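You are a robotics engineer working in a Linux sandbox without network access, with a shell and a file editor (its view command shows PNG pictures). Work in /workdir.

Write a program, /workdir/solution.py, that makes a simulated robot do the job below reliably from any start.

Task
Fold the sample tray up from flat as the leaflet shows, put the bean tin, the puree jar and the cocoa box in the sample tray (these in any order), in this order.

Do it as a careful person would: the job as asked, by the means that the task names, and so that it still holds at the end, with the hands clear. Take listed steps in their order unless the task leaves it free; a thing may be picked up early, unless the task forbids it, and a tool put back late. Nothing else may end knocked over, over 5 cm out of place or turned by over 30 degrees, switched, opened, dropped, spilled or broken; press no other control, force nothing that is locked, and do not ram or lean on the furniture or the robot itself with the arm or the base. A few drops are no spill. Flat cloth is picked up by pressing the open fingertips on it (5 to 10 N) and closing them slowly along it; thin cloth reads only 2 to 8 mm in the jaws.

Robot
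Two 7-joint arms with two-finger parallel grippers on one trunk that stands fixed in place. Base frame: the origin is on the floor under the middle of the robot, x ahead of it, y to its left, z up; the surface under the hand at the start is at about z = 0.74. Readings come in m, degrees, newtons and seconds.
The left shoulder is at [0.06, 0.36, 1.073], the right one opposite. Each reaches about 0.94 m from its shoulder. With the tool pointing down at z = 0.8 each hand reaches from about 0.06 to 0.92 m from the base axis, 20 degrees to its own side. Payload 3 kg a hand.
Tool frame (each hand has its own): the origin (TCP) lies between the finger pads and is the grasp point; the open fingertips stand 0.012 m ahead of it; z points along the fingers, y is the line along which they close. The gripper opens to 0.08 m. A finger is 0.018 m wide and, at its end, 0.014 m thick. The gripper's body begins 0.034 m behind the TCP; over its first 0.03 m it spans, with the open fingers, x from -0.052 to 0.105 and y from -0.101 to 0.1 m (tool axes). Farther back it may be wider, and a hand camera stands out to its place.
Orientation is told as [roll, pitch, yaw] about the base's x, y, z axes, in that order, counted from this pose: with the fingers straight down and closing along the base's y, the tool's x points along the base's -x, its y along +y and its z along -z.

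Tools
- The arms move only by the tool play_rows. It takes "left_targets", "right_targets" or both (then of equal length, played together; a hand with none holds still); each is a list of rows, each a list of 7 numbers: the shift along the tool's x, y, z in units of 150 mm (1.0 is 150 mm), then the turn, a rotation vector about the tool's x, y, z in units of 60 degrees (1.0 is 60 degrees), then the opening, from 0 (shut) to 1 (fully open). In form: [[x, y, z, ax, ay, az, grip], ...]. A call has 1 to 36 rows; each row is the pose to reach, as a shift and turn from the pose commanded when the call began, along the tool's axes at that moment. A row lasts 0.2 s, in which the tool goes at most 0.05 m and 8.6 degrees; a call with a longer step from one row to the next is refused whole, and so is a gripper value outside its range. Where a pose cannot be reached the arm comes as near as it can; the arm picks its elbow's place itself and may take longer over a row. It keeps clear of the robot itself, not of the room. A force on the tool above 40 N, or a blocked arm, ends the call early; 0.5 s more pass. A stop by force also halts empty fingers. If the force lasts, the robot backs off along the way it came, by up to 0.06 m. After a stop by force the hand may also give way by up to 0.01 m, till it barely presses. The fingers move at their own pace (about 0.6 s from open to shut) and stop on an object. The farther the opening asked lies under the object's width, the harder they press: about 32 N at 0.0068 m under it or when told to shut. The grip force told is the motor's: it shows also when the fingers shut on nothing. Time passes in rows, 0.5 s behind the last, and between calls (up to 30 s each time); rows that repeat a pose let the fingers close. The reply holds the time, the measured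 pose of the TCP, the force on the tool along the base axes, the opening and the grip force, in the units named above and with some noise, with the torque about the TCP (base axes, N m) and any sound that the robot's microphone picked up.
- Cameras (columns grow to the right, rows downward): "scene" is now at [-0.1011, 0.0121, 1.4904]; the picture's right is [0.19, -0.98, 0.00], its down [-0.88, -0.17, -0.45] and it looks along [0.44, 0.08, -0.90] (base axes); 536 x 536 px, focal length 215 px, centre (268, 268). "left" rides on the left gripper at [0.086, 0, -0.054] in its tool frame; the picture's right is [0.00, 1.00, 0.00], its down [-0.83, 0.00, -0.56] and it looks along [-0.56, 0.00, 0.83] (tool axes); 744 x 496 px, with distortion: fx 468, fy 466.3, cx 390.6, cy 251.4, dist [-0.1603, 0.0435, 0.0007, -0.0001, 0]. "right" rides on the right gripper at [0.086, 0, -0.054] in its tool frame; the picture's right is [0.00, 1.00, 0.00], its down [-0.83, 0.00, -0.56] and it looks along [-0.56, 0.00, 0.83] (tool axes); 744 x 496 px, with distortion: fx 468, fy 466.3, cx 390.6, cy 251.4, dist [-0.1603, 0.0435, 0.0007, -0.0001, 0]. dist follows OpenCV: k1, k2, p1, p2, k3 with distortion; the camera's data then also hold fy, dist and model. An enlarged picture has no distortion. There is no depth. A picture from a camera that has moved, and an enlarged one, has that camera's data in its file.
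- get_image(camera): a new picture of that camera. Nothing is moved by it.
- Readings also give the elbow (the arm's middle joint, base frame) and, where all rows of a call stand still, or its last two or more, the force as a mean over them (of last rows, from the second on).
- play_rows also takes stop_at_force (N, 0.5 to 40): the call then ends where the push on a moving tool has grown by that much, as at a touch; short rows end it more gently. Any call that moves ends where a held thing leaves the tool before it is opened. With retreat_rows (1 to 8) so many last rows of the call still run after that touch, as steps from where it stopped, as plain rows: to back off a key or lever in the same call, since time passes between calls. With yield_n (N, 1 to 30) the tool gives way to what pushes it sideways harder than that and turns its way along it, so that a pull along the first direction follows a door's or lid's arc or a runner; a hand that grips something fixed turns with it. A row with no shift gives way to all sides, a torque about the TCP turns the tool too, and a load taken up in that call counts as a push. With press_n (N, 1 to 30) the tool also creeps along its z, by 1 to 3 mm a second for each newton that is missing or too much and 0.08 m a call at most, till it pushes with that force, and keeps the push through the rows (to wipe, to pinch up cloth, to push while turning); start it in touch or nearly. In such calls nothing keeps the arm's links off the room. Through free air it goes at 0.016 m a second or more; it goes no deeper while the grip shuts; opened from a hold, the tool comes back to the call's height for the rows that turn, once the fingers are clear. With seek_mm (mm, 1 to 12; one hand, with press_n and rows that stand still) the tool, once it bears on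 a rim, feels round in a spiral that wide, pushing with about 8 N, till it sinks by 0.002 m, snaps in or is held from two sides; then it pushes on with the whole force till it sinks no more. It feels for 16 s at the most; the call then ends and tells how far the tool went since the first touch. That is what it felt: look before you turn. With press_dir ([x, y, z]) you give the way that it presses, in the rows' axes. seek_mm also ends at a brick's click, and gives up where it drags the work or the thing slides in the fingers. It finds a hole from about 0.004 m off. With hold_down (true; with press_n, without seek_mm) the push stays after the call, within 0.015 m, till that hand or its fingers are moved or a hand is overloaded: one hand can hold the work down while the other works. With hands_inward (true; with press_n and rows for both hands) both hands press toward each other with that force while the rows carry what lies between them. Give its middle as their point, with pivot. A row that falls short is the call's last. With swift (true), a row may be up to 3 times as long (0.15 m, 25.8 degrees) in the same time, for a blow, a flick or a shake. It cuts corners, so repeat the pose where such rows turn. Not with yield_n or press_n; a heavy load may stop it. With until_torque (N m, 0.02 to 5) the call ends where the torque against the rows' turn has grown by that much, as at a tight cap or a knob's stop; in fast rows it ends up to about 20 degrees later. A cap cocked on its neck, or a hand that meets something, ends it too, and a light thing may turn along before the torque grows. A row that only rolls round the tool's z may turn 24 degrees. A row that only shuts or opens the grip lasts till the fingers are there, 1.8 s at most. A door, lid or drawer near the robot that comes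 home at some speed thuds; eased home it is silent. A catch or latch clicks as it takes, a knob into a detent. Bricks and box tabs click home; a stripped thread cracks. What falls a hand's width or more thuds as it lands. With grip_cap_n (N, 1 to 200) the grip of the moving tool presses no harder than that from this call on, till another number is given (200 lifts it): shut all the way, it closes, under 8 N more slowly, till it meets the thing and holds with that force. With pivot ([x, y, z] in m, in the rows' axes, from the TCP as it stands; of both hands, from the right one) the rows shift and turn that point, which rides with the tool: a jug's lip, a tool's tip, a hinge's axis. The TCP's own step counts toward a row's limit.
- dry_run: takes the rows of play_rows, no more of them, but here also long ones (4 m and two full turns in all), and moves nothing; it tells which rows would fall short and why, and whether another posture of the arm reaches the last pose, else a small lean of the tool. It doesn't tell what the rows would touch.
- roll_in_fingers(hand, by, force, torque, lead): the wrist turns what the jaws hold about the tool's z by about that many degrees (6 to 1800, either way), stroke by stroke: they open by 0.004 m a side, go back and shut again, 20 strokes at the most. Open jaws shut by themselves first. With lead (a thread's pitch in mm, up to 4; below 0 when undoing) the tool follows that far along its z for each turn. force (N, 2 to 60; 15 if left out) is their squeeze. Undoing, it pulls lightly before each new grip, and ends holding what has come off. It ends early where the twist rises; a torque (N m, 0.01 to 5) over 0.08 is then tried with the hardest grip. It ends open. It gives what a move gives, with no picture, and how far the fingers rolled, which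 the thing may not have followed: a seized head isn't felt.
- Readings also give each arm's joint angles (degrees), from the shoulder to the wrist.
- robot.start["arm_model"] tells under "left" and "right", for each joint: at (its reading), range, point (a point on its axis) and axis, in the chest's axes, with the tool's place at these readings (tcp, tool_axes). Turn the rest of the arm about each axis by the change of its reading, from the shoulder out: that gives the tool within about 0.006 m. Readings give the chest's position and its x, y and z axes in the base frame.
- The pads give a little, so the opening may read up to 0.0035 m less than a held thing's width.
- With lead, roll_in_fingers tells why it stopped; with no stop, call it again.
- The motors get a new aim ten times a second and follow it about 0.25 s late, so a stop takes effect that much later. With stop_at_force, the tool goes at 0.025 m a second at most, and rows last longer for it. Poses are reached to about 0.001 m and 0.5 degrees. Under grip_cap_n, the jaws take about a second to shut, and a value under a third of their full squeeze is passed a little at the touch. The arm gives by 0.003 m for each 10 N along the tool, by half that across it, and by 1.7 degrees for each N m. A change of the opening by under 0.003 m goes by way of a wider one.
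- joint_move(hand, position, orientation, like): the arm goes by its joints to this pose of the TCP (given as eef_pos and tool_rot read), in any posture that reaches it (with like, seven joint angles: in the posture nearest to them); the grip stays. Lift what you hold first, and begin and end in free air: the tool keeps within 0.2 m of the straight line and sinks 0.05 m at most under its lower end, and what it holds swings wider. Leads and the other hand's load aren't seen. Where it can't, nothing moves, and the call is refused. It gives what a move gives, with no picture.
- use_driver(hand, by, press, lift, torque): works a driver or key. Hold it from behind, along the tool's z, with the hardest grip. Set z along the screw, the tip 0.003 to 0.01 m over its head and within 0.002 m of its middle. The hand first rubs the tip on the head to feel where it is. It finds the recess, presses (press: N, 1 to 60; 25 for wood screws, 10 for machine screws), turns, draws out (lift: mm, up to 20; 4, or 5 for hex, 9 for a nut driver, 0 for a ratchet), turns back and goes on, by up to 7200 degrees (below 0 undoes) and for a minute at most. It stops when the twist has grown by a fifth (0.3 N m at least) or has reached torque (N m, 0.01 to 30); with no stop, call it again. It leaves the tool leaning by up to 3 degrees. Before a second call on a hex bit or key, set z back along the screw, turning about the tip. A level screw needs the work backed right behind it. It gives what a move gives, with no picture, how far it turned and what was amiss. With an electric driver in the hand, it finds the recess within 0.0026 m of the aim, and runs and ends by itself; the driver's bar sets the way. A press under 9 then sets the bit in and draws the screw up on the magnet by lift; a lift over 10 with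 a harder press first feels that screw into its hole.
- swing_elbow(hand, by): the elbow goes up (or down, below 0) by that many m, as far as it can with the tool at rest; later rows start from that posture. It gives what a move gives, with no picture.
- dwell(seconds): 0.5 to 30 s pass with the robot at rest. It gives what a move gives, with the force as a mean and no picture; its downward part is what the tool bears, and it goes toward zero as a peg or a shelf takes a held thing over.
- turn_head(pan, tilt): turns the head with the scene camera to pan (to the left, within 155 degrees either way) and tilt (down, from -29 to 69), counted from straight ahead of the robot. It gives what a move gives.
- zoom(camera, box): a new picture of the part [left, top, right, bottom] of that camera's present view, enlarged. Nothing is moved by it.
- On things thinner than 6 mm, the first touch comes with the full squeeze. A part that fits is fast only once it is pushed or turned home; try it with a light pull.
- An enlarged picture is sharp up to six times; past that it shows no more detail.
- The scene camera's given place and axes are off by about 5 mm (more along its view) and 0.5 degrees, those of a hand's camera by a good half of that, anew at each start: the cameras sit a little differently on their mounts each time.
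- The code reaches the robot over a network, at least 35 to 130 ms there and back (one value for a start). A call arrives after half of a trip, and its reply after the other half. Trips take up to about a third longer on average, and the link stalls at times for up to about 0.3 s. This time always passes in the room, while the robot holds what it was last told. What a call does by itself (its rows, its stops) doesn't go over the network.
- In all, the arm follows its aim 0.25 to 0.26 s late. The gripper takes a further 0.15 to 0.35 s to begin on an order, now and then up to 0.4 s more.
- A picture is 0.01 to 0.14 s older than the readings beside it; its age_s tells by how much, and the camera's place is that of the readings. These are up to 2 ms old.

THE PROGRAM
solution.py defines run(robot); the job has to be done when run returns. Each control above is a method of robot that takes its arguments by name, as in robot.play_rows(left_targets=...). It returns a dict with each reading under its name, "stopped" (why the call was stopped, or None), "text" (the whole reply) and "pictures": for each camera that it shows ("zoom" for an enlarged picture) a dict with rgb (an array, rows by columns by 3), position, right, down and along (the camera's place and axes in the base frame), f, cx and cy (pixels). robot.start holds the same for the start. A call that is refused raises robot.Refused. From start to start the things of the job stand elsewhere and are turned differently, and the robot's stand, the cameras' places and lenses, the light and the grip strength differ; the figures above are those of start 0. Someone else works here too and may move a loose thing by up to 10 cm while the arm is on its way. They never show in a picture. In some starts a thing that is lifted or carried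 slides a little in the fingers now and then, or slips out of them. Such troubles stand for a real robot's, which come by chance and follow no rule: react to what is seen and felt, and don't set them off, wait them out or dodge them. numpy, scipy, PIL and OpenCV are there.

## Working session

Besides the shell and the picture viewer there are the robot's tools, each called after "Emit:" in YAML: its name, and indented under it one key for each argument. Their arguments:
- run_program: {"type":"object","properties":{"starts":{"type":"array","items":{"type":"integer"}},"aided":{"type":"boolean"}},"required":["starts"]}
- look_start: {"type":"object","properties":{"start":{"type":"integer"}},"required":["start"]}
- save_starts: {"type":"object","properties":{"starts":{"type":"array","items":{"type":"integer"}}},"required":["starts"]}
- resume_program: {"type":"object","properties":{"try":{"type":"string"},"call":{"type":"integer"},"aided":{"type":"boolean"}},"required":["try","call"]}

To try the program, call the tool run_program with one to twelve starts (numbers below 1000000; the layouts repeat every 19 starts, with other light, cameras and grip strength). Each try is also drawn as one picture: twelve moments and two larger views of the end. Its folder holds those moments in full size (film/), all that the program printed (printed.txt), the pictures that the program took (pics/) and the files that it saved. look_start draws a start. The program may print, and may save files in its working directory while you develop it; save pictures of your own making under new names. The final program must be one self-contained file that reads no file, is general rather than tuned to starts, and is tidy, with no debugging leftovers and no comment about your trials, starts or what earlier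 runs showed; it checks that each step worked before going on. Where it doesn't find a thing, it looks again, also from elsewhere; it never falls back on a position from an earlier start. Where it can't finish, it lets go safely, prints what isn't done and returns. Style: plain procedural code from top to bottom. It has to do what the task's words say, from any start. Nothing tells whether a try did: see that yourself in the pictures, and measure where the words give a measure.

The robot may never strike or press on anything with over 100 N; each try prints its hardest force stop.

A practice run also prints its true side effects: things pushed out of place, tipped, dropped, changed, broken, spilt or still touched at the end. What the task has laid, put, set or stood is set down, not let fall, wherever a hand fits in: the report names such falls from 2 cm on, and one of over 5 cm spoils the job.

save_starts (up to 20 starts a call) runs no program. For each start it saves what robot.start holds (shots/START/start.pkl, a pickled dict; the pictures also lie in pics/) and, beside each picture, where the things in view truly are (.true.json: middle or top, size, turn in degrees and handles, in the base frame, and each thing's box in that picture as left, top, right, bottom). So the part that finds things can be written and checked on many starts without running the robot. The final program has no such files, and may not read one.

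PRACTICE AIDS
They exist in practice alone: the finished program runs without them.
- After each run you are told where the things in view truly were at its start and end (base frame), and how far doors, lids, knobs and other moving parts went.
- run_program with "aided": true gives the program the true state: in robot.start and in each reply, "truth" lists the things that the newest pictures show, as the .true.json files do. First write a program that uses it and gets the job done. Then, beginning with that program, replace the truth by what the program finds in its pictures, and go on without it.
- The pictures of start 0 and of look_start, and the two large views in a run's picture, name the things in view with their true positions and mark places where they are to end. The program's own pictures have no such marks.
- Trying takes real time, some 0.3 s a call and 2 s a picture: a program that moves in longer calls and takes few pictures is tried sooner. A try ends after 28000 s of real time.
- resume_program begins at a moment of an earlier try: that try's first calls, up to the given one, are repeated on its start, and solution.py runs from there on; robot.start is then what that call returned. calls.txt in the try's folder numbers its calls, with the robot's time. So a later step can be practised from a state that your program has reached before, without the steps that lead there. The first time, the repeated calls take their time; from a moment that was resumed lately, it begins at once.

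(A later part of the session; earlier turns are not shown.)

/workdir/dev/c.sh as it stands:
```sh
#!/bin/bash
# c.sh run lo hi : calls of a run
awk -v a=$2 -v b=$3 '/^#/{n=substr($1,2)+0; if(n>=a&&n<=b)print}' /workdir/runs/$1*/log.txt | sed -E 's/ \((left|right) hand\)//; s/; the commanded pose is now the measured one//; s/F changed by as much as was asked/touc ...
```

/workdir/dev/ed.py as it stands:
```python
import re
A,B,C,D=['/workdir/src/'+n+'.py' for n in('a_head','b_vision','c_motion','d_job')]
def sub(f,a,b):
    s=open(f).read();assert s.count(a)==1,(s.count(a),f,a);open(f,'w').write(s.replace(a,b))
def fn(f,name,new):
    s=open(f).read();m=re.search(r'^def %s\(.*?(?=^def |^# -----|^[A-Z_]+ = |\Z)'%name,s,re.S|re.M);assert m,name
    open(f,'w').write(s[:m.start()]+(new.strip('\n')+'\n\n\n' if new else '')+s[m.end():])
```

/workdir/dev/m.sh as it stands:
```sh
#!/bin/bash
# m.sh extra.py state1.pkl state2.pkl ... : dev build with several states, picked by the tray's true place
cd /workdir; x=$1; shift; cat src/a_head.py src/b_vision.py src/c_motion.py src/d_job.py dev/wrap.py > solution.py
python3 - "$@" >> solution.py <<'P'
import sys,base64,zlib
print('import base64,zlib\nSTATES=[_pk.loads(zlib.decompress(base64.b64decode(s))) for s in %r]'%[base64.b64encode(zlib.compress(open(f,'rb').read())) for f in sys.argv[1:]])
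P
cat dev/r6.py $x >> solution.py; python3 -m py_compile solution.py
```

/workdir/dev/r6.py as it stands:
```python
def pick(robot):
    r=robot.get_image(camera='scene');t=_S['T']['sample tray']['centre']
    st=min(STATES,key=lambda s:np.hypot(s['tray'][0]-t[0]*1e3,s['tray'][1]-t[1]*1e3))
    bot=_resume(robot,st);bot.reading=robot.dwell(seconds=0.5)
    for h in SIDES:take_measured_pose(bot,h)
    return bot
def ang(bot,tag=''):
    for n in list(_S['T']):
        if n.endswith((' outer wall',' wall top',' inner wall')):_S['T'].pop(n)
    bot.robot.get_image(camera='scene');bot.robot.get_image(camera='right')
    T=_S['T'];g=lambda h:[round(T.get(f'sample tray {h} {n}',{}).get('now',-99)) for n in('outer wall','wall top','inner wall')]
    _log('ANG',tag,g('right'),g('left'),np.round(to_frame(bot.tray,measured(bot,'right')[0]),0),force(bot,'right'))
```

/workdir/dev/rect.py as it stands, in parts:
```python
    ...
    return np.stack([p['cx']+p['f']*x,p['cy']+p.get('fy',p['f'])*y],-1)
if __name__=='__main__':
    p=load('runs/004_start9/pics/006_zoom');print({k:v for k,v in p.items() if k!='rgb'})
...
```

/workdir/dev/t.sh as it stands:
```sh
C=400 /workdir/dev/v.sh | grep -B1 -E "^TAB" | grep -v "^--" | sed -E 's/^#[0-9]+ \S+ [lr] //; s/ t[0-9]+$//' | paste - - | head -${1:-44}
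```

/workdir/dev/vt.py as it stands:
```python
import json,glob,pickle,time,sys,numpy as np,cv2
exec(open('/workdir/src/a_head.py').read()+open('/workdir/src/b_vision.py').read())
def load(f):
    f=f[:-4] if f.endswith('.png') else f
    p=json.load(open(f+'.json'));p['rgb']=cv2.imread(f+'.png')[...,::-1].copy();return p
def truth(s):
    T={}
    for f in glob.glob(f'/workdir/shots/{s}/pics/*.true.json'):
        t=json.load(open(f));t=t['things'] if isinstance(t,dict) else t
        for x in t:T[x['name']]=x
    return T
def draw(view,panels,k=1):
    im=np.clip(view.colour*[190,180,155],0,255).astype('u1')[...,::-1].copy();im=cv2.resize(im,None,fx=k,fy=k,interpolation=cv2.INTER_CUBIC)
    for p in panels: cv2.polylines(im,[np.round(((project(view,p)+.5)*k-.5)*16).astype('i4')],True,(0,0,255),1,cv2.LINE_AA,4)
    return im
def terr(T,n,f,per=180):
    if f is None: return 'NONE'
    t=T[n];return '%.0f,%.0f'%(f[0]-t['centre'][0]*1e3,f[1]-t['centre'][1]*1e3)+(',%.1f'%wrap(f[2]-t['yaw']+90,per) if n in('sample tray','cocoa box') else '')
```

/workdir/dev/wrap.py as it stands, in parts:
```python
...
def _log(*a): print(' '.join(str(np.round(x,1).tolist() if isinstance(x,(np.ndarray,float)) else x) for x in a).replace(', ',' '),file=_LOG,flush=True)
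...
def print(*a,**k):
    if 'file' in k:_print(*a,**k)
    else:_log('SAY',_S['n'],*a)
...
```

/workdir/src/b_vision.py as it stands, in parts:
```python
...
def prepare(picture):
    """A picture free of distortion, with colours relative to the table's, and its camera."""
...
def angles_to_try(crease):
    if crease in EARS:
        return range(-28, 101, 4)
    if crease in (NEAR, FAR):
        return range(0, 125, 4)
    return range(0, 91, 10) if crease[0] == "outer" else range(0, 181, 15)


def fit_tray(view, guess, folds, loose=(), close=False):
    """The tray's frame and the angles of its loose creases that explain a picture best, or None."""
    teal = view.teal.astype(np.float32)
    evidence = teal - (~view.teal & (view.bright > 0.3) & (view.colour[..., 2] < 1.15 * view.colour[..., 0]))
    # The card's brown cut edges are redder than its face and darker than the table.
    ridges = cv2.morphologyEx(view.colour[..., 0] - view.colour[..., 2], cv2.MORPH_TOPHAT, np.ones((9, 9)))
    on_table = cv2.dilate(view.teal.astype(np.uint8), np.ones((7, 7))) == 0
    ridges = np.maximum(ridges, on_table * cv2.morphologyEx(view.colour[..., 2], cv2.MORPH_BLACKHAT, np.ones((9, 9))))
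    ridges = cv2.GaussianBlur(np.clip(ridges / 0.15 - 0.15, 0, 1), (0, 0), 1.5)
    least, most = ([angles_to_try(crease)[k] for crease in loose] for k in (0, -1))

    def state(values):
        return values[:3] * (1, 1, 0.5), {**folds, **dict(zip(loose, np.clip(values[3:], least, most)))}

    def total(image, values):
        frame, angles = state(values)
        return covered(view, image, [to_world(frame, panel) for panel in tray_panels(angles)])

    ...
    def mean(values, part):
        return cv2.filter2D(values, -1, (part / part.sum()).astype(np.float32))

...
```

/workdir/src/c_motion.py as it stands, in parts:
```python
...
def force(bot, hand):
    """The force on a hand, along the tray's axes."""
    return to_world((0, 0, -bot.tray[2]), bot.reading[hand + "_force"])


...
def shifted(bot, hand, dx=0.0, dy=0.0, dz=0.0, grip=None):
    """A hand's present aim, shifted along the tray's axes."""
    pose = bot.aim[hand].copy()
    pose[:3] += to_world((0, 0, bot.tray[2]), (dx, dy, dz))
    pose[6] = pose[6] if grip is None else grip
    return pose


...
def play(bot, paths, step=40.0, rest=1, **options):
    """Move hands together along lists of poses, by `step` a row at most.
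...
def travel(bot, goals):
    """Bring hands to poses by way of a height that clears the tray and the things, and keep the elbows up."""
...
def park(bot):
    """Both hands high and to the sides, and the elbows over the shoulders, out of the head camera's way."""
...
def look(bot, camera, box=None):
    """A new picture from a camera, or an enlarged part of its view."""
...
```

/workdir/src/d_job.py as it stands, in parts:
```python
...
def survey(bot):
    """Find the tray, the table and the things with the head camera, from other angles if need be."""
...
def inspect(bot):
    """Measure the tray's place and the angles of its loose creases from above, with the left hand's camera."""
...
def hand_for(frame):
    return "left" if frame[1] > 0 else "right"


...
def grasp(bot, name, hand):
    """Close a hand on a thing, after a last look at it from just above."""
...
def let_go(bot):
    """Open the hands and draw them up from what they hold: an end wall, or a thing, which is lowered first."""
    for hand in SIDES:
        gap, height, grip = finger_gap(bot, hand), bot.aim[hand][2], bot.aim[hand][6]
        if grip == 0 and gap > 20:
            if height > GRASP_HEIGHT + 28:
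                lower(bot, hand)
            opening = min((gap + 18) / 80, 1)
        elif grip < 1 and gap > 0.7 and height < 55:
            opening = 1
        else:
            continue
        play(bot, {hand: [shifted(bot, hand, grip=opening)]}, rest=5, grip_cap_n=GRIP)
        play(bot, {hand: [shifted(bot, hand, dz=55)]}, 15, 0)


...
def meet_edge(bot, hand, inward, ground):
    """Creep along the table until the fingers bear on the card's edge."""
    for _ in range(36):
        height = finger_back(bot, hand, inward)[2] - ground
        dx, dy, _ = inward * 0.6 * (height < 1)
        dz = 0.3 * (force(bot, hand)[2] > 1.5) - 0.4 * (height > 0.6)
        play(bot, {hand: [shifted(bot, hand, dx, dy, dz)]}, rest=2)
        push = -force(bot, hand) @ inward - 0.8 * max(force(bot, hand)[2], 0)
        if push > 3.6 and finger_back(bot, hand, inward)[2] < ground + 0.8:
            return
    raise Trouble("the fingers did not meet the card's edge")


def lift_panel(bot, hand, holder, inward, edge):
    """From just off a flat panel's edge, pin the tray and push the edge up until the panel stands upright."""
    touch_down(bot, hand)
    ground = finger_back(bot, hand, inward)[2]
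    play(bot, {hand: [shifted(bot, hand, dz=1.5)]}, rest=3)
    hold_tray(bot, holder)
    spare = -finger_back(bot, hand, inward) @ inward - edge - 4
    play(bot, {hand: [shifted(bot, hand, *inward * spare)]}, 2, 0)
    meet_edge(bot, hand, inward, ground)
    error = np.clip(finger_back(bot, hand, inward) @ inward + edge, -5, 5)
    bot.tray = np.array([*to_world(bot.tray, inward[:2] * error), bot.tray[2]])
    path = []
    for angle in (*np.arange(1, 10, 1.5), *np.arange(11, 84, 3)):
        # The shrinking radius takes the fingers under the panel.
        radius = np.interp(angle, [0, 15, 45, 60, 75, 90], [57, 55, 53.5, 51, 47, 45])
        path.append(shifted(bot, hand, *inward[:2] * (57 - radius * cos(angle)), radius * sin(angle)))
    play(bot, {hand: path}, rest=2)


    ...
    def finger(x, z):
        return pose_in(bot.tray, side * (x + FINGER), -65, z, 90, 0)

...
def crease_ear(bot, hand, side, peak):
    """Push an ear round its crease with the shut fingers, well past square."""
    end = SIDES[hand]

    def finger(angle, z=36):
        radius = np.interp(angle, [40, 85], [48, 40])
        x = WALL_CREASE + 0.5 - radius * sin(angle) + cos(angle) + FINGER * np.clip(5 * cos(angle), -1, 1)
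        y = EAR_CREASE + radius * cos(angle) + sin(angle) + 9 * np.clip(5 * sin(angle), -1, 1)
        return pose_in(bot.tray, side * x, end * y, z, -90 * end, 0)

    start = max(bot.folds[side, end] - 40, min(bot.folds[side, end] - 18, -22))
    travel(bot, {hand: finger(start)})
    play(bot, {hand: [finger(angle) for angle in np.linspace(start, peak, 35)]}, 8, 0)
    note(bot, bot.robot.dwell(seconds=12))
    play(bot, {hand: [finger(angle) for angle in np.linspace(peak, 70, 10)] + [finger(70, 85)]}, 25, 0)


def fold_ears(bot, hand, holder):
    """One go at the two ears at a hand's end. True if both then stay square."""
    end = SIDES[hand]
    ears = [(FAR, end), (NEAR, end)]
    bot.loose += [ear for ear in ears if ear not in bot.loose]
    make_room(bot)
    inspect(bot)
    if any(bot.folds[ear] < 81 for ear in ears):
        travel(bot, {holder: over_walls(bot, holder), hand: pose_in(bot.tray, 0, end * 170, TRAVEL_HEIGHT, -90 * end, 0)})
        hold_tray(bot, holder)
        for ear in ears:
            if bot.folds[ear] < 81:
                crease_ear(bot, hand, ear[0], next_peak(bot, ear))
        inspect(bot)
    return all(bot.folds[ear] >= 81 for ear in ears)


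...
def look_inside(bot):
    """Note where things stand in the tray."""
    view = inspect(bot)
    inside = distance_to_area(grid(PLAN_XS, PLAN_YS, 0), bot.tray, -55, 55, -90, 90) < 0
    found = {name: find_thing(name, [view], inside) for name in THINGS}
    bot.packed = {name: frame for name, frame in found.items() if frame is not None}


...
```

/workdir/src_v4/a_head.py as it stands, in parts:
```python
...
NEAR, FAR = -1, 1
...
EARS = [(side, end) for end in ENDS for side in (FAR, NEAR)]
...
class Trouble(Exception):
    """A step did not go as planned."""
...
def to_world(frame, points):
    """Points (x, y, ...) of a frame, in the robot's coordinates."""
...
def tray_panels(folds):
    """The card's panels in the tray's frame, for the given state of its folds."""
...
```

View /workdir/runs/062_start57/film.png

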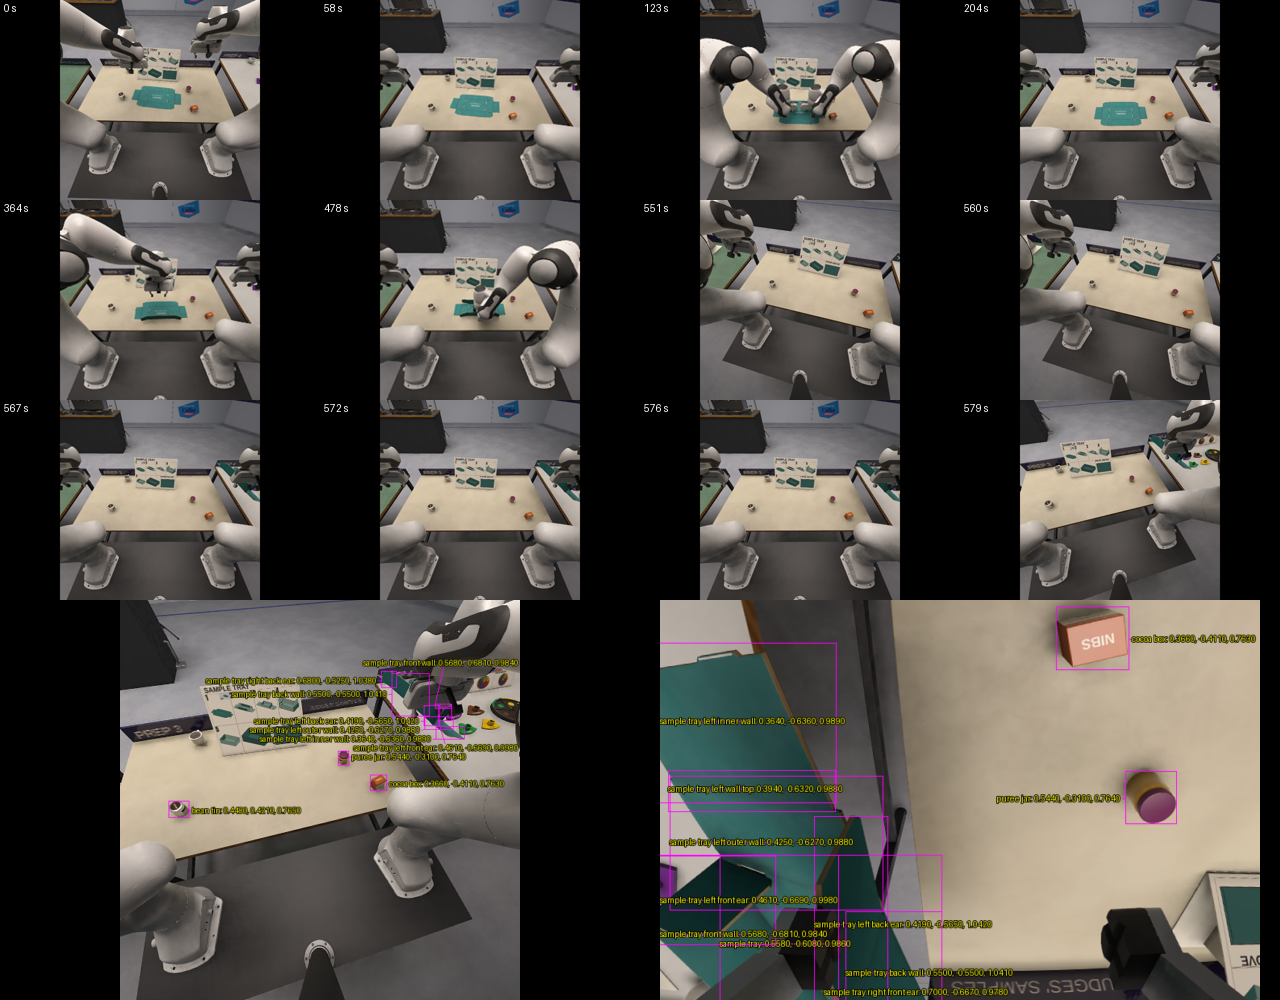

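```bash
cd /workdir; ls runs/062_start57/pics/*_left.png | tr '\n' ' '; cat > /tmp/f.py <<'E'
import sys;sys.path.insert(0,'dev')
from vt import *
r='runs/062_start57/'
L=sorted(glob.glob(r+'pics/*_left.png'));ims=[]
for n,f in((232,None),(295,None)):
    st=pickle.load(open(r+f'state{n}.pkl','rb'))
    f=min(L,key=lambda f:abs(int(f.split('/')[-1][:3])-n-1));print(f)
    v=prepare(load(f));ims.append(draw(v,[to_world(st['tray'],p) for p in tray_panels(st['folds'])]))
cv2.imwrite('/tmp/a.png',np.hstack(ims))
E
python3 /tmp/f.py; X='get_image|zoom|travel<|meet_edge' dev/c.sh 062_start62 360 390;  grep -E "^INSPECT" runs/062_start62/log.txt | sed -n '/INSPECT 3[5-9]/p;/INSPECT 40/p' | cut -c1-200
```

```text
runs/062_start57/pics/000_left.png runs/062_start57/pics/015_left.png runs/062_start57/pics/157_left.png runs/062_start57/pics/172_left.png runs/062_start57/pics/213_left.png runs/062_start57/pics/224_left.png runs/062_start57/pics/259_left.png runs/062_start57/pics/268_left.png runs/062_start57/pics/301_left.png runs/062_start57/pics/311_left.png runs/062_start57/pics/335_left.png runs/062_start57/pics/224_left.png
runs/062_start57/pics/301_left.png
#381 lift_panel<raise_fresh_end l [-1.5 184.0 46.1] F [0.7 -0.2 0.1] g0.3 t726 j8,4
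#382 raise_fresh_end<roll_end l [-1.7 142.7 43.2] F [-0.3 0.1 0.9] g72.1 t734 j61,4
#383 raise_fresh_end<roll_end l [-0.8 131.5 43.3] F [0.0 0.2 0.4] g72.1 t735 j60,4
#384 raise_fresh_end<roll_end l [-1.6 106.0 51.0] F [0.1 0.3 -0.5] g40.1 t738 j61,4
#385 roll_end l [-1.7 90.2 28.9] F [-0.6 -0.6 -0.8] g40.1 t741 j36,4
#386 roll_end l [-1.2 103.2 22.3] F [-0.6 0.1 0.0] g18.3 t742 j-3,4
#387 pinch_end l [-1.0 104.4 22.2] F [0.3 0.6 -0.1] g16.3 t744 j-3,4
#388 pinch_end l [-0.5 104.6 21.2] F [0.7 0.4 -0.5] g2.0 t747 j-4,4
#389 let_go<keep_trying l [-0.9 104.5 21.7] F [-0.9 -0.4 0.2] g79.8 t749 j-4,4
#390 let_go<keep_trying l [-1.4 102.9 76.1] F [0.0 0.0 -0.9] g79.8 t751 j-5,4
INSPECT 351 [464.2 -8.5 2.6] [86 86 86 84] TRUE [465 -12 3.0] bw=87 fw=86 lbe=90 lfe=90 liw=92 low=90 lwt=88 rbe=84 rfe=85
INSPECT 402 [461.9 -13.3 2.6] [86 86 0 12] TRUE [462 -14 3.0] bw=87 fw=86 lbe=90 lfe=90 liw=92 low=90 lwt=87 rbe=84 rfe=85 riw=3
```

View /tmp/a.png

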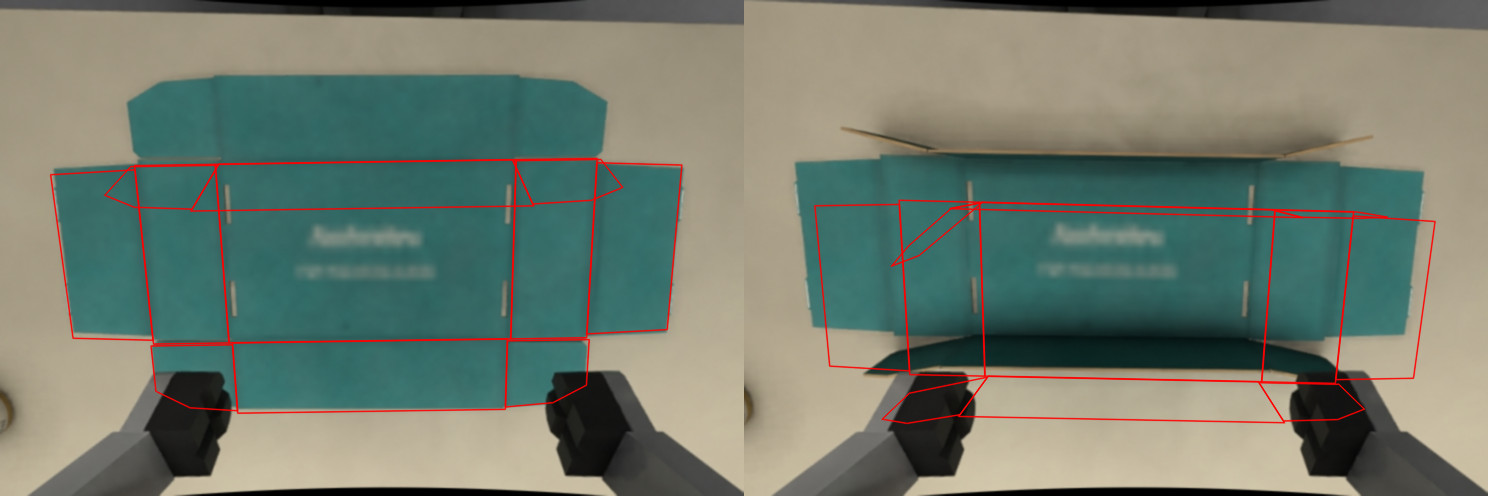

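```bash
cd /workdir; cat > /tmp/f.py <<'E'
import sys;sys.path.insert(0,'dev')
from vt import *
r='runs/062_start57/'
ims=[]
for n,f in((232,268),(295,335)):
    st=pickle.load(open(r+f'state{n}.pkl','rb'))
    v=prepare(load(r+f'pics/{f}_left.png'));ims.append(draw(v,[to_world(st['tray'],p) for p in tray_panels(st['folds'])]))
cv2.imwrite('/tmp/a.png',np.hstack(ims))
E
python3 /tmp/f.py; grep -E "^(INSPECT|SAY|SURVEY)" runs/062_start70/log.txt | cut -c1-110 | sed -n 6,24p; X='get_image|zoom|travel<' dev/c.sh 062_start70 160 205 | cut -c1-100 | awk 'NR<10||NR%4==0'
```

```text
INSPECT 74 [565.7 16.3 -2.5] [0 0] TRUE [570 14 -2.0] 
SURVEY 80 [565.7 16.3 -2.5] box [617 -417 -102] e-6,3,-2 tin [610 410 0] e-4,2 jar [710 -267 0] e-4,2 edge [39
SURVEY 84 [565.7 16.3 -2.5] box [617 -417 -102] e-6,3,-2 tin [610 410 0] e-4,2 jar [710 -267 0] e-4,2 edge [39
INSPECT 88 [565.7 15.8 -2.5] [0 0] TRUE [570 14 -2.0] 
INSPECT 132 [570.7 15.6 -1.5] [86 0] TRUE [575 14 -1.0] fw=84
SURVEY 139 [570.7 15.6 -1.5] box [617 -417 -103] e-6,3,-2 tin [610 410 0] e-4,2 jar [710 -267 0] e-4,2 edge [3
INSPECT 142 [570.2 15.6 -1.5] [86 0] TRUE [575 14 -1.0] fw=84
SURVEY 157 [543.4 0.2 -0.1] box [617 -417 -102] e-6,3,-2 tin [610 410 0] e-4,2 jar [710 -267 0] e-4,2 edge [39
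INSPECT 160 [543.9 -0.8 -0.4] [86 0] TRUE [549 -2 0.0] fw=84
SAY 205 Trying to raise the far long wall: the fingers did not meet the card's edge.
SURVEY 213 [543.9 -0.8 -0.4] box [617 -417 -102] e-6,3,-2 tin [610 410 0] e-4,2 jar [710 -267 0] e-4,2 edge [3
INSPECT 216 [544.9 -1.3 -0.4] [86 0] TRUE [550 -3 0.0] fw=84
SAY 260 Trying to raise the far long wall: the fingers did not meet the card's edge.
SURVEY 268 [544.9 -1.3 -0.4] box [617 -417 -102] e-6,3,-2 tin [610 410 0] e-4,2 jar [710 -267 0] e-4,2 edge [3
INSPECT 272 [546.4 -1.8 -0.1] [86 0] TRUE [552 -3 0.0] fw=84
SAY 316 Trying to raise the far long wall: the fingers did not meet the card's edge.
SURVEY 324 [546.4 -1.8 -0.1] box [617 -417 -102] e-6,3,-2 tin [610 410 0] e-4,2 jar [710 -267 0] e-4,2 edge [3
INSPECT 327 [547.9 -2.3 0.1] [86 0] TRUE [553 -4 0.0] fw=84
INSPECT 353 [548.0 -3.3 -0.6] [85 89] TRUE [552 -5 0.0] bw=88 fw=84 lbe=-12 rbe=-12
#165 touch_down<lift_panel r [148.6 -66.7 0.2] F [0.2 -0.1 0.6] g0.0 stopped in row 16: touch t292 j
#166 lift_panel<crease_long_wall r [148.4 -67.5 1.7] F [-0.2 1.0 -0.8] g0.0 t294 j6,7
#167 touch_down<hold_tray l [-1.0 108.7 2.5] F [0.3 -0.4 -0.8] g80.1 stopped in row 6: touch t295 j6
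#168 bear_down<hold_tray l [-0.4 108.4 2.1] F [-7.1 3.5 21.5] g80.1 t298 j6,7
#169 lift_panel<crease_long_wall r [141.1 -67.1 2.3] F [-0.6 1.2 0.9] g0.3 t300 j6,7
#170 meet_edge<lift_panel r [141.4 -67.1 2.1] F [-2.7 0.1 4.2] g0.2 t301 j6,7
#171 meet_edge<lift_panel r [141.5 -67.1 2.1] F [-2.2 0.8 2.7] g0.2 t302 j6,7
#172 meet_edge<lift_panel r [141.1 -67.8 2.0] F [-1.0 2.2 2.6] g0.0 t303 j6,7
#173 meet_edge<lift_panel r [141.1 -67.8 1.9] F [0.4 0.3 3.7] g0.0 t304 j6,7
#176 meet_edge<lift_panel r [141.0 -67.8 1.9] F [0.2 2.9 3.8] g0.0 t308 j6,7
#180 meet_edge<lift_panel r [141.4 -67.8 1.8] F [-2.4 -1.5 4.8] g0.6 t312 j6,7
#184 meet_edge<lift_panel r [141.4 -67.9 1.7] F [-0.9 -0.9 6.7] g0.2 t317 j6,7
#188 meet_edge<lift_panel r [141.5 -67.9 1.8] F [-0.9 0.8 6.6] g0.6 t322 j5,7
#192 meet_edge<lift_panel r [141.5 -67.9 1.7] F [-2.1 0.3 7.2] g0.6 t326 j5,7
#196 meet_edge<lift_panel r [141.6 -67.8 1.7] F [-3.1 -1.0 8.4] g0.4 t331 j5,7
#200 meet_edge<lift_panel r [141.6 -67.8 1.7] F [-1.6 0.2 7.1] g0.4 t336 j5,7
#204 meet_edge<lift_panel r [141.7 -67.8 1.7] F [-2.4 -0.6 7.8] g0.4 t340 j5,7
```

View /tmp/a.png

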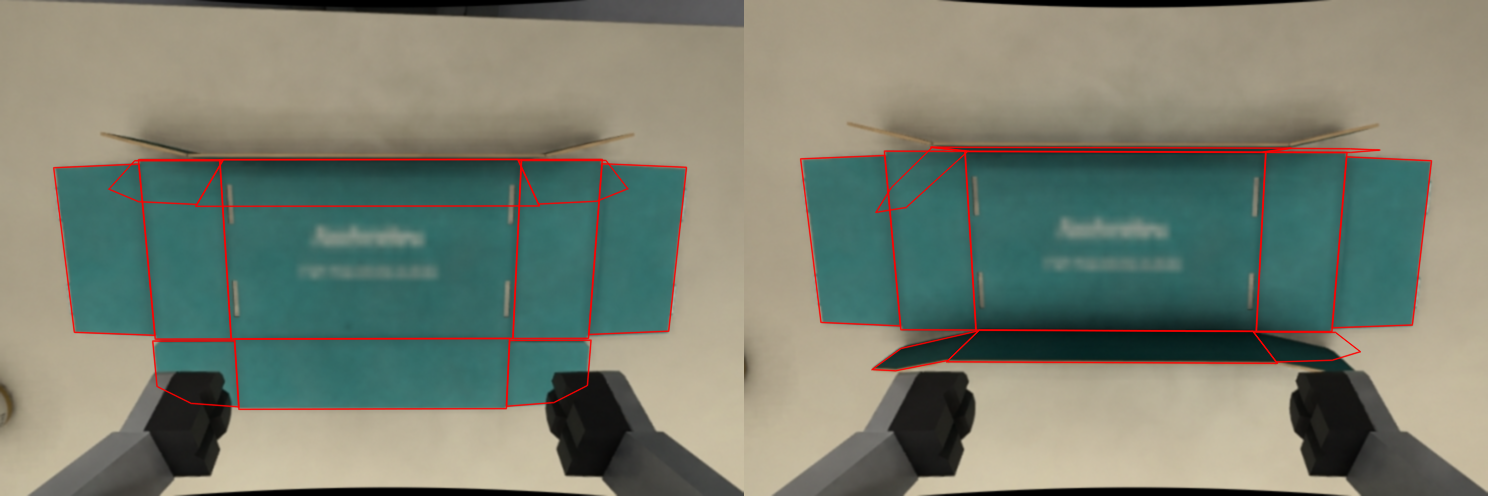

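```bash
cd /workdir; grep -lE "slipped|left the tool|thud" runs/0[2-6]*/log.txt | tr '\n' ' '; grep -hE "slipped|left the tool|thud" runs/0[56]*/log.txt | cut -c1-170 | head; cat > dev/fits.py <<'E'
import sys,re,os;sys.path.insert(0,'/workdir/dev')
from vt import *
from multiprocessing import Pool
POS={0,4,5,8,9}
def cases(r):
    lay=int(r.split('start')[1])%19;L=sorted(glob.glob(r+'/pics/*_left.png'),key=lambda f:int(os.path.basename(f).split('_')[0]))[1:];k=-1;prev=None;out=[]
    for l in open(r+'/log.txt'):
        if l.startswith('#') and l.rstrip().endswith('get_image left'):k+=1
        if l.startswith('INSPECT'):
            n=int(l.split()[1]);st=pickle.load(open(f'{r}/state{n}.pkl','rb'))
            m=re.search(r'TRUE \[(\S+) (\S+) (\S+)\](.*)',l);T=dict((a,float(b)) for a,b in re.findall(r'(\w+)=(\S+)',m[4]))
            W={FAR:'f',NEAR:'b'} if lay in POS else {FAR:'b',NEAR:'f'};E={1:'r',-1:'l'} if lay in POS else {1:'l',-1:'r'}
            tr={s:T.get(W[s]+'w',0) for s in W}|{(s,e):T.get(E[e]+W[s]+'e',0) for s,e in EARS}
            for e in E:tr['outer',e]=T.get(E[e]+'ow',0);tr['inner',e]=T.get(E[e]+'iw',0)+T.get(E[e]+'wt',0)
            folds={c:(prev['folds'][c] if prev and c in st['loose'] else st['folds'][c]) for c in st['folds']}
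            if k<len(L):out.append(dict(r=r,n=n,f=L[k],guess=st['tray']+(2,-2,.3),folds=folds,loose=st['loose'],peaks=st['peaks'],true=tr,frame=np.array([float(m[i]) for i in(1,2,3)])))
            prev=st
    return out
def one(c):
    v=prepare(load(c['f']));loose=[x for x in c['loose'] if x not in EARS or x in c['peaks']]
    fit=fit_tray(v,c['guess'],c['folds'],loose,close=True)
    return c|{'fit':fit,'loose':loose}
if __name__=='__main__':
    cs=[c for r in sorted(glob.glob('/workdir/runs/055*')+glob.glob('/workdir/runs/062*')) for c in cases(r)[:(12 if r.endswith('51') else 24 if r.endswith('22') else 40)]]
    cs=cs[::int(sys.argv[1])] if len(sys.argv)>1 else cs
    res=Pool(2).map(one,cs,8);err={'wall':[],'ear':[],'outer':[],'inner':[],'x':[],'y':[]};bad=[]
    for c in res:
        if c['fit'] is None:bad.append(f"{c['r'][-11:]}#{c['n']} NONE");continue
        err['x'].append(c['fit'][0][0]-c['frame'][0]);err['y'].append(c['fit'][0][1]-c['frame'][1])
        for k in c['loose']:
            kind='wall' if k in(NEAR,FAR) else 'ear' if k in EARS else k[0];e=c['fit'][1][k]-c['true'][k]
            if kind=='inner' and c['true'][k]>170:continue
            err[kind].append(e)
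            if abs(e)>{'wall':6,'ear':8,'outer':11,'inner':22}[kind]:bad.append(f"{c['r'][-11:]}#{c['n']} {k} {c['fit'][1][k]:.0f}/{c['true'][k]:.0f}")
    print(len(res),{k:(len(v),round(float(np.mean(v)),1),round(float(np.std(v)),1)) for k,v in err.items()});print(len(bad),'; '.join(bad[:45]).replace('_start',''))
E
time python3 dev/fits.py
```

```text
runs/043_start16/log.txt runs/044_start16/log.txt runs/047_start28/log.txt runs/047_start34/log.txt runs/053_start25/log.txt runs/055_start52/log.txt runs/062_start62/log.txt #145 insist<insist r [-0.5 -105.0 14.2] F [-0.2 0.2 0.2] g9.6 stopped in row 3 (right hand): the held thing left the tool; the commanded pose is now the measured one t806
#172 insist<insist r [1.1 -104.2 14.3] F [0.5 0.5 1.6] g9.7 stopped in row 3 (right hand): the held thing left the tool; the commanded pose is now the measured one t823 j
#455 insist<press_tabs l [-0.9 103.9 16.5] F [2.0 2.2 0.2] g5.7 stopped in row 5 (left hand): the held thing left the tool; the commanded pose is now the measured one t91
#20 carry<move_thing l [292.3 236.2 27.6] F [-1.0 -0.4 0.3] g0.0 stopped in row 7 (left hand): the held thing left the tool; the commanded pose is now the measured one t2
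RAISE move_thing stopped in row 7 (left hand): the held thing left the tool; the commanded pose is now the measured one
SAY 20 Standing the bean tin aside: stopped in row 7 (left hand): the held thing left the tool; the commanded pose is now the measured one.
#429 roll_end<close_end l [-0.2 98.9 22.3] F [0.2 -0.3 -0.7] g16.3 stopped in row 4 (left hand): the held thing left the tool; the commanded pose is now the measured one 
RAISE roll_end stopped in row 4 (left hand): the held thing left the tool; the commanded pose is now the measured one
SAY 429 Trying to lock the left end wall: stopped in row 4 (left hand): the held thing left the tool; the commanded pose is now the measured one.
502 {'wall': (1004, 1.0, 2.3), 'ear': (400, -0.2, 1.5), 'outer': (67, -0.2, 4.4), 'inner': (29, -1.1, 4.9), 'x': (502, 0.3, 2.2), 'y': (502, -0.7, 2.0)}
27 05522#124 -1 12/0; 05522#154 -1 21/14; 05522#154 1 6/0; 05522#181 -1 22/14; 05522#181 1 8/0; 05548#323 ('outer', -1) 2/21; 05548#366 ('outer', -1) 0/22; 06257#232 -1 123/90; 06257#262 -1 122/90; 06261#83 -1 6/0; 06261#98 -1 7/0; 06261#165 -1 8/2; 06265#111 -1 0/18; 06265#122 -1 27/18; 06266#89 -1 8/0; 06266#104 -1 7/0; 06266#133 -1 10/3; 06266#133 1 6/0; 06266#144 -1 14/3; 06267#155 -1 24/15; 06267#229 -1 24/15; 06273#80 -1 7/0; 06273#89 -1 8/0; 06273#123 -1 20/13; 06273#123 1 6/0; 06273#152 -1 20/13; 06273#152 1 7/0
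real	1m48.877s
user	3m29.586s
sys	0m2.281s
```

```bash
cd /workdir; python3 - <<'E'
import sys;sys.path.insert(0,'dev')
from ed import *
sub(B,"return range(0, 125, 4)","return range(0, 105, 4)")
sub(B,'''    ridges = cv2.GaussianBlur(np.clip(ridges / 0.15 - 0.15, 0, 1), (0, 0), 1.5)
''','''    if close:
        evidence[(ridges > 0.05) & (evidence < 0)] = 0
    ridges = cv2.GaussianBlur(np.clip(ridges / 0.15 - 0.15, 0, 1), (0, 0), 1.5)
''')
E
python3 dev/fits.py
```

```text
502 {'wall': (1004, 0.1, 1.9), 'ear': (400, 0.1, 1.4), 'outer': (67, -0.3, 3.5), 'inner': (29, -1.4, 4.2), 'x': (502, 0.2, 2.1), 'y': (502, -0.7, 2.0)}
26 05522#124 -1 12/0; 05522#154 -1 21/14; 05522#154 1 6/0; 05522#181 -1 22/14; 05522#181 1 8/0; 05545#413 1 80/87; 05548#366 ('outer', -1) 0/22; 06261#83 -1 6/0; 06261#98 -1 7/0; 06261#165 -1 8/2; 06262#126 1 6/0; 06265#111 -1 0/18; 06265#122 -1 27/18; 06266#89 -1 8/0; 06266#104 -1 7/0; 06266#133 -1 10/3; 06266#133 1 6/0; 06266#144 -1 14/3; 06267#155 -1 24/15; 06267#229 -1 24/15; 06273#80 -1 7/0; 06273#89 -1 8/0; 06273#123 -1 20/13; 06273#123 1 6/0; 06273#152 -1 20/13; 06273#152 1 7/0
```

```bash
cd /workdir; python3 - <<'E'
import sys;sys.path.insert(0,'dev')
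from ed import *
sub(D,'''    start = max(bot.folds[side, end] - 40, min(bot.folds[side, end] - 18, -22))
    travel(bot, {hand: finger(start)})
    play(bot, {hand: [finger(angle) for angle in np.linspace(start, peak, 35)]}, 8, 0)
''','''    travel(bot, {hand: finger(-26, 68)})
    if play(bot, {hand: [finger(-26)]}, 4, 0, stop_at_force=5):
        raise Trouble("the fingers came down on an ear")
    if (side, end) not in bot.loose:
        bot.loose.append((side, end))
    play(bot, {hand: [finger(angle) for angle in np.linspace(-26, peak, 35)]}, 8, 0)
''')
sub(D,'''    bot.loose += [ear for ear in ears if ear not in bot.loose]
''','')
sub(D,'''        elif grip < 1 and gap > 0.7 and height < 55:
            opening = 1
''','''        elif grip < 1 and height < 65:
            # Card may be caught between fingers that read as shut.
            opening = 1 if gap > 0.7 else 0.15
''')
sub(D,'''    """Open the hands and draw them up from what they hold: an end wall, or a thing, which is lowered first."""''',
'''    """Open the hands and draw them up from what they hold: card, or a thing, which is lowered first."""''')
sub(D,"play(bot, {hand: [shifted(bot, hand, dz=55)]}, 15, 0)","play(bot, {hand: [shifted(bot, hand, dz=65)]}, 15, 0)")
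sub(D,'''        dx, dy, _ = inward * 0.6 * (height < 1)
        dz = 0.3 * (force(bot, hand)[2] > 1.5) - 0.4 * (height > 0.6)
''','''        on_card = height > 1 and force(bot, hand)[2] > 3
        dx, dy, _ = inward * (0.6 * (height < 1) - 1.5 * on_card)
        dz = 0.3 * (force(bot, hand)[2] > 1.5) - 0.4 * (height > 0.6)
''')
sub(D,"@ inward - edge - 4\n","@ inward - edge - 5\n")
sub(D,"    for _ in range(36):\n        height","    for _ in range(45):\n        height")
E
grep -n "bot.loose" src/d_job.py; ls runs/062_start59/state*.pkl | tr '\n' ' '; grep -E "^(INSPECT|GRASP|DONE move|SURVEY)" runs/062_start59/log.txt | tail -14 | cut -c1-120
```

```text
46:        fit = fit_tray(view, bot.tray, bot.folds, bot.loose, close=True)
412:    if (side, end) not in bot.loose:
413:        bot.loose.append((side, end))
532:    if outer in bot.loose:
536:        bot.loose = [crease for crease in bot.loose if crease not in ((NEAR, end), (FAR, end))] + [outer, inner]
548:    bot.loose = bot.loose[:-2]
runs/062_start59/state135.pkl runs/062_start59/state146.pkl runs/062_start59/state162.pkl runs/062_start59/state194.pkl runs/062_start59/state207.pkl runs/062_start59/state228.pkl runs/062_start59/state238.pkl runs/062_start59/state258.pkl runs/062_start59/state269.pkl runs/062_start59/state321.pkl runs/062_start59/state332.pkl runs/062_start59/state384.pkl runs/062_start59/state387.pkl runs/062_start59/state409.pkl runs/062_start59/state412.pkl runs/062_start59/state434.pkl runs/062_start59/state437.pkl runs/062_start59/state459.pkl runs/062_start59/state84.pkl runs/062_start59/state98.pkl SURVEY 393 [538.4 0.1 -0.9] box [759 -351 16] e-3,-1,0 tin [632 300 0] e3,1 jar [515 -422 0] e-2,-3 edge [448.0 0.0 0.0]
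GRASP 400 box [763 -353 16] e0,0,0 right yaw 16.5 gap 50.8
DONE move_thing 406 None
INSPECT 409 [537.4 0.1 -0.9] [88 88] TRUE [538 1 -1.0] bw=86 fw=86 lbe=90 lfe=90 liw=91 low=90 lwt=88 rbe=90 rfe=90 riw=
INSPECT 412 [537.4 1.1 -0.9] [88 88] TRUE [538 1 -1.0] bw=86 fw=86 lbe=90 lfe=90 liw=91 low=90 lwt=88 rbe=90 rfe=90 riw=
SURVEY 419 [537.4 1.1 -0.9] tin [632 300 0] e3,1 jar [516 -422 0] e-1,-3 edge [448.0 0.0 0.0] 360.0
GRASP 425 tin [630 300 0] e1,0 left yaw 0.0 gap 50.1
DONE move_thing 431 None
INSPECT 434 [537.4 0.1 -1.4] [88 88] TRUE [538 1 -1.0] bw=86 fw=86 lbe=90 lfe=90 liw=91 low=90 lwt=88 rbe=90 rfe=90 riw=
INSPECT 437 [538.9 0.6 -1.4] [86 90] TRUE [538 1 -1.0] bw=86 fw=86 lbe=90 lfe=90 liw=91 low=90 lwt=88 rbe=90 rfe=90 riw=
SURVEY 444 [538.9 0.6 -1.4] jar [516 -422 0] e-1,-3 edge [448.0 0.0 0.0] 360.0
GRASP 450 jar [519 -422 0] e2,1 right yaw 0.0 gap 45.7
DONE move_thing 456 None
INSPECT 459 [538.4 1.1 -1.1] [86 89] TRUE [538 1 -1.0] bw=86 fw=86 lbe=90 lfe=90 liw=91 low=90 lwt=88 rbe=90 rfe=90 riw=
```

```bash
cd /workdir; cat > /tmp/x.py <<'E'
def drop(bot,name,x,y):
    survey(bot);hand=hand_for(bot.things[name]);grasp(bot,name,hand)
    up=shifted(bot,hand,dz=78);over=up.copy();over[:2]=to_world(bot.tray,(x,y))
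    play(bot,{hand:[up,over]},20,2);play(bot,{hand:[shifted(bot,hand,grip=1)]},rest=10)
    park(bot);bot.robot.get_image(camera='scene');t=_S['T'][name];_log('DROPPED',name,np.array(t['centre'])*1e3,t['tilt'])
def main(robot):
    bot=pick(robot);look_inside(bot)
    drop(bot,'bean tin',0,112);drop(bot,'puree jar',0,-112)
    survey(bot);inspect(bot)
    for n,h in(('bean tin','left'),('puree jar','right')):
        c=np.array(_S['T'][n]['centre'])*1e3
        travel(bot,{h:np.array([c[0],c[1],160,0,0,0,1])});look(bot,h);park(bot)
E
dev/m.sh /tmp/x.py runs/062_start59/state412.pkl
```

```text
(no output)
```

Emit:
resume_program:
  try: "062_start59"
  call: 411
  aided: true

```text
start 59: the program ran to its end; ended at 909 s after 72 calls; force stops 0; side effects: sample tin was dropped, not set down; sample jar was dropped, not set down; bean tin was let fall 8 cm into its place; puree jar was let fall 6 cm into its place; picture: runs/063_start59/film.png
truly, at the start (base frame, m): sample tray middle [0.616, -0.098, 0.741], turned -103.0 degrees; bean tin middle [0.512, 0.259, 0.765], turned -135.0 degrees; sample tray inside top [0.62, -0.099, 0.742], turned -103.0 degrees; puree jar middle [0.523, -0.284, 0.766], turned -74.0 degrees; cocoa box middle [0.762, -0.35, 0.763], turned 106.0 degrees; sample tray left front ear middle [0.555, 0.052, 0.741], turned to 0.0 degrees (shut 90.0, open 0.0); sample tray left outer wall middle [0.646, 0.033, 0.741], turned to 0.0 degrees (shut 90.0, open 0.0); sample tray left wall top middle [0.653, 0.063, 0.741], turned to -0.0 degrees (shut 90.0, open 0.0); sample tray front wall middle [0.524, -0.077, 0.741], turned to 0.0 degrees (shut 90.0, open 0.0); sample tray left inner wall middle [0.659,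 0.093, 0.741], turned to -0.0 degrees (shut 90.0, open 0.0); sample tray right inner wall middle [0.573, -0.289, 0.741], turned to 0.0 degrees (shut 90.0, open 0.0); sample tray right wall top middle [0.58, -0.259, 0.741], turned to 0.0 degrees (shut 90.0, open 0.0); sample tray right outer wall middle [0.587, -0.229, 0.741], turned to -0.0 degrees (shut 90.0, open 0.0); sample tray left back ear middle [0.736, 0.011, 0.741], turned to 0.0 degrees (shut 90.0, open 0.0); sample tray right front ear middle [0.496, -0.207, 0.741], turned to 0.0 degrees (shut 90.0, open 0.0); sample tray right back ear middle [0.678, -0.248, 0.741], turned to 0.0 degrees (shut 90.0, open 0.0)
truly, at the end (base frame, m): sample tray middle [0.537, -0.003, 0.741], turned -91.0 degrees; bean tin middle [0.539, 0.146, 0.765], turned -138.0 degrees; sample tray inside top [0.541, -0.003, 0.742], turned -91.0 degrees; puree jar middle [0.534, -0.141, 0.763], turned -1.0 degrees; cocoa box middle [0.537, -0.003, 0.765], turned 179.0 degrees
truly, parts that move: sample tray left front ear turns from 90 (shut) to 0 (open) degrees: 0 at the start, -22.3 to 147.7 on the way, 89.5 at the end; sample tray left outer wall turns from 90 (shut) to 0 (open) degrees: 0 at the start, 0 to 90.5 on the way, 89.5 at the end; sample tray left wall top turns from 90 (shut) to 0 (open) degrees: -0 at the start, -0.2 to 89.2 on the way, 87.8 at the end; sample tray front wall turns from 90 (shut) to 0 (open) degrees: 0 at the start, 0 to 147.1 on the way, 85.6 at the end; sample tray left inner wall turns from 90 (shut) to 0 (open) degrees: -0 at the start, -0 to 138.4 on the way, 91.4 at the end; sample tray right inner wall turns from 90 (shut) to 0 (open) degrees: 0 at the start, 0 to 137.5 on the way,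 92 at the end; sample tray right wall top turns from 90 (shut) to 0 (open) degrees: 0 at the start, 0 to 88.7 on the way, 87.2 at the end; sample tray right outer wall turns from 90 (shut) to 0 (open) degrees: -0 at the start, -0 to 90.5 on the way, 89.5 at the end
```

```bash
cd /workdir; r=$(ls -d runs/* | tail -1); grep -vE "^#" $r/log.txt | cut -c1-150; python3 - $r <<'E'
from PIL import Image
import glob,sys
fs=sorted(glob.glob(sys.argv[1]+'/pics/*.png'));print([f.split('/')[-1] for f in fs[-10:]])
z=[f for f in fs if 'zoom' in f][-3:];h=[f for f in fs if 'left' in f or 'right' in f][-3:]
m=Image.new('RGB',(1500,800))
for i,f in enumerate(z):m.paste(Image.open(f).convert('RGB').resize((466,466)),(500*i,0))
for i,f in enumerate(h):m.paste(Image.open(f).convert('RGB').resize((500,333)),(500*i,466))
m.save('/tmp/a.png')
E
```

```text
INSPECT 5 [537.9 0.6 -1.1] [86 88] TRUE [538 1 -1.0] bw=86 fw=86 lbe=90 lfe=90 liw=91 low=90 lwt=88 rbe=90 riw=92 row=90 rwt=87
INSIDE box [537 -1 -90] e-0,-0,1
SURVEY 11 [537.9 0.6 -1.1] tin [632 300 0] e3,1 jar [516 -422 0] e-1,-3 edge [448.0 0.0 0.0] 360.0
GRASP 17 tin [630 300 0] e1,1 left yaw 0.0 gap 50.0
DROPPED bean tin [539.0 146.0 765.0] 0
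SURVEY 27 [537.9 0.6 -1.1] tin [540 146 0] e1,0 jar [515 -422 0] e-2,-3 edge [448.0 0.0 0.0] 360.0
GRASP 34 jar [519 -423 0] e2,1 right yaw 0.0 gap 45.1
DROPPED puree jar [534.0 -141.0 763.0] 90
SURVEY 54 [537.9 0.6 -1.1] tin [540 146 0] e1,0 edge [448.0 0.0 0.0] 360.0
INSPECT 58 [538.4 -2.9 -1.1] [86 88] TRUE [537 -3 -1.0] bw=86 fw=86 lbe=90 lfe=90 liw=91 low=90 lwt=88 rbe=90 rfe=90 riw=92 row=90 rwt=87
END 72 cpu 6.2 wall 22:07:13 from 21:51:52
['511_zoom.png', '512_zoom.png', '513_zoom.png', '515_scene.png', '516_zoom.png', '517_zoom.png', '518_zoom.png', '522_left.png', '526_left.png', '533_right.png']
```

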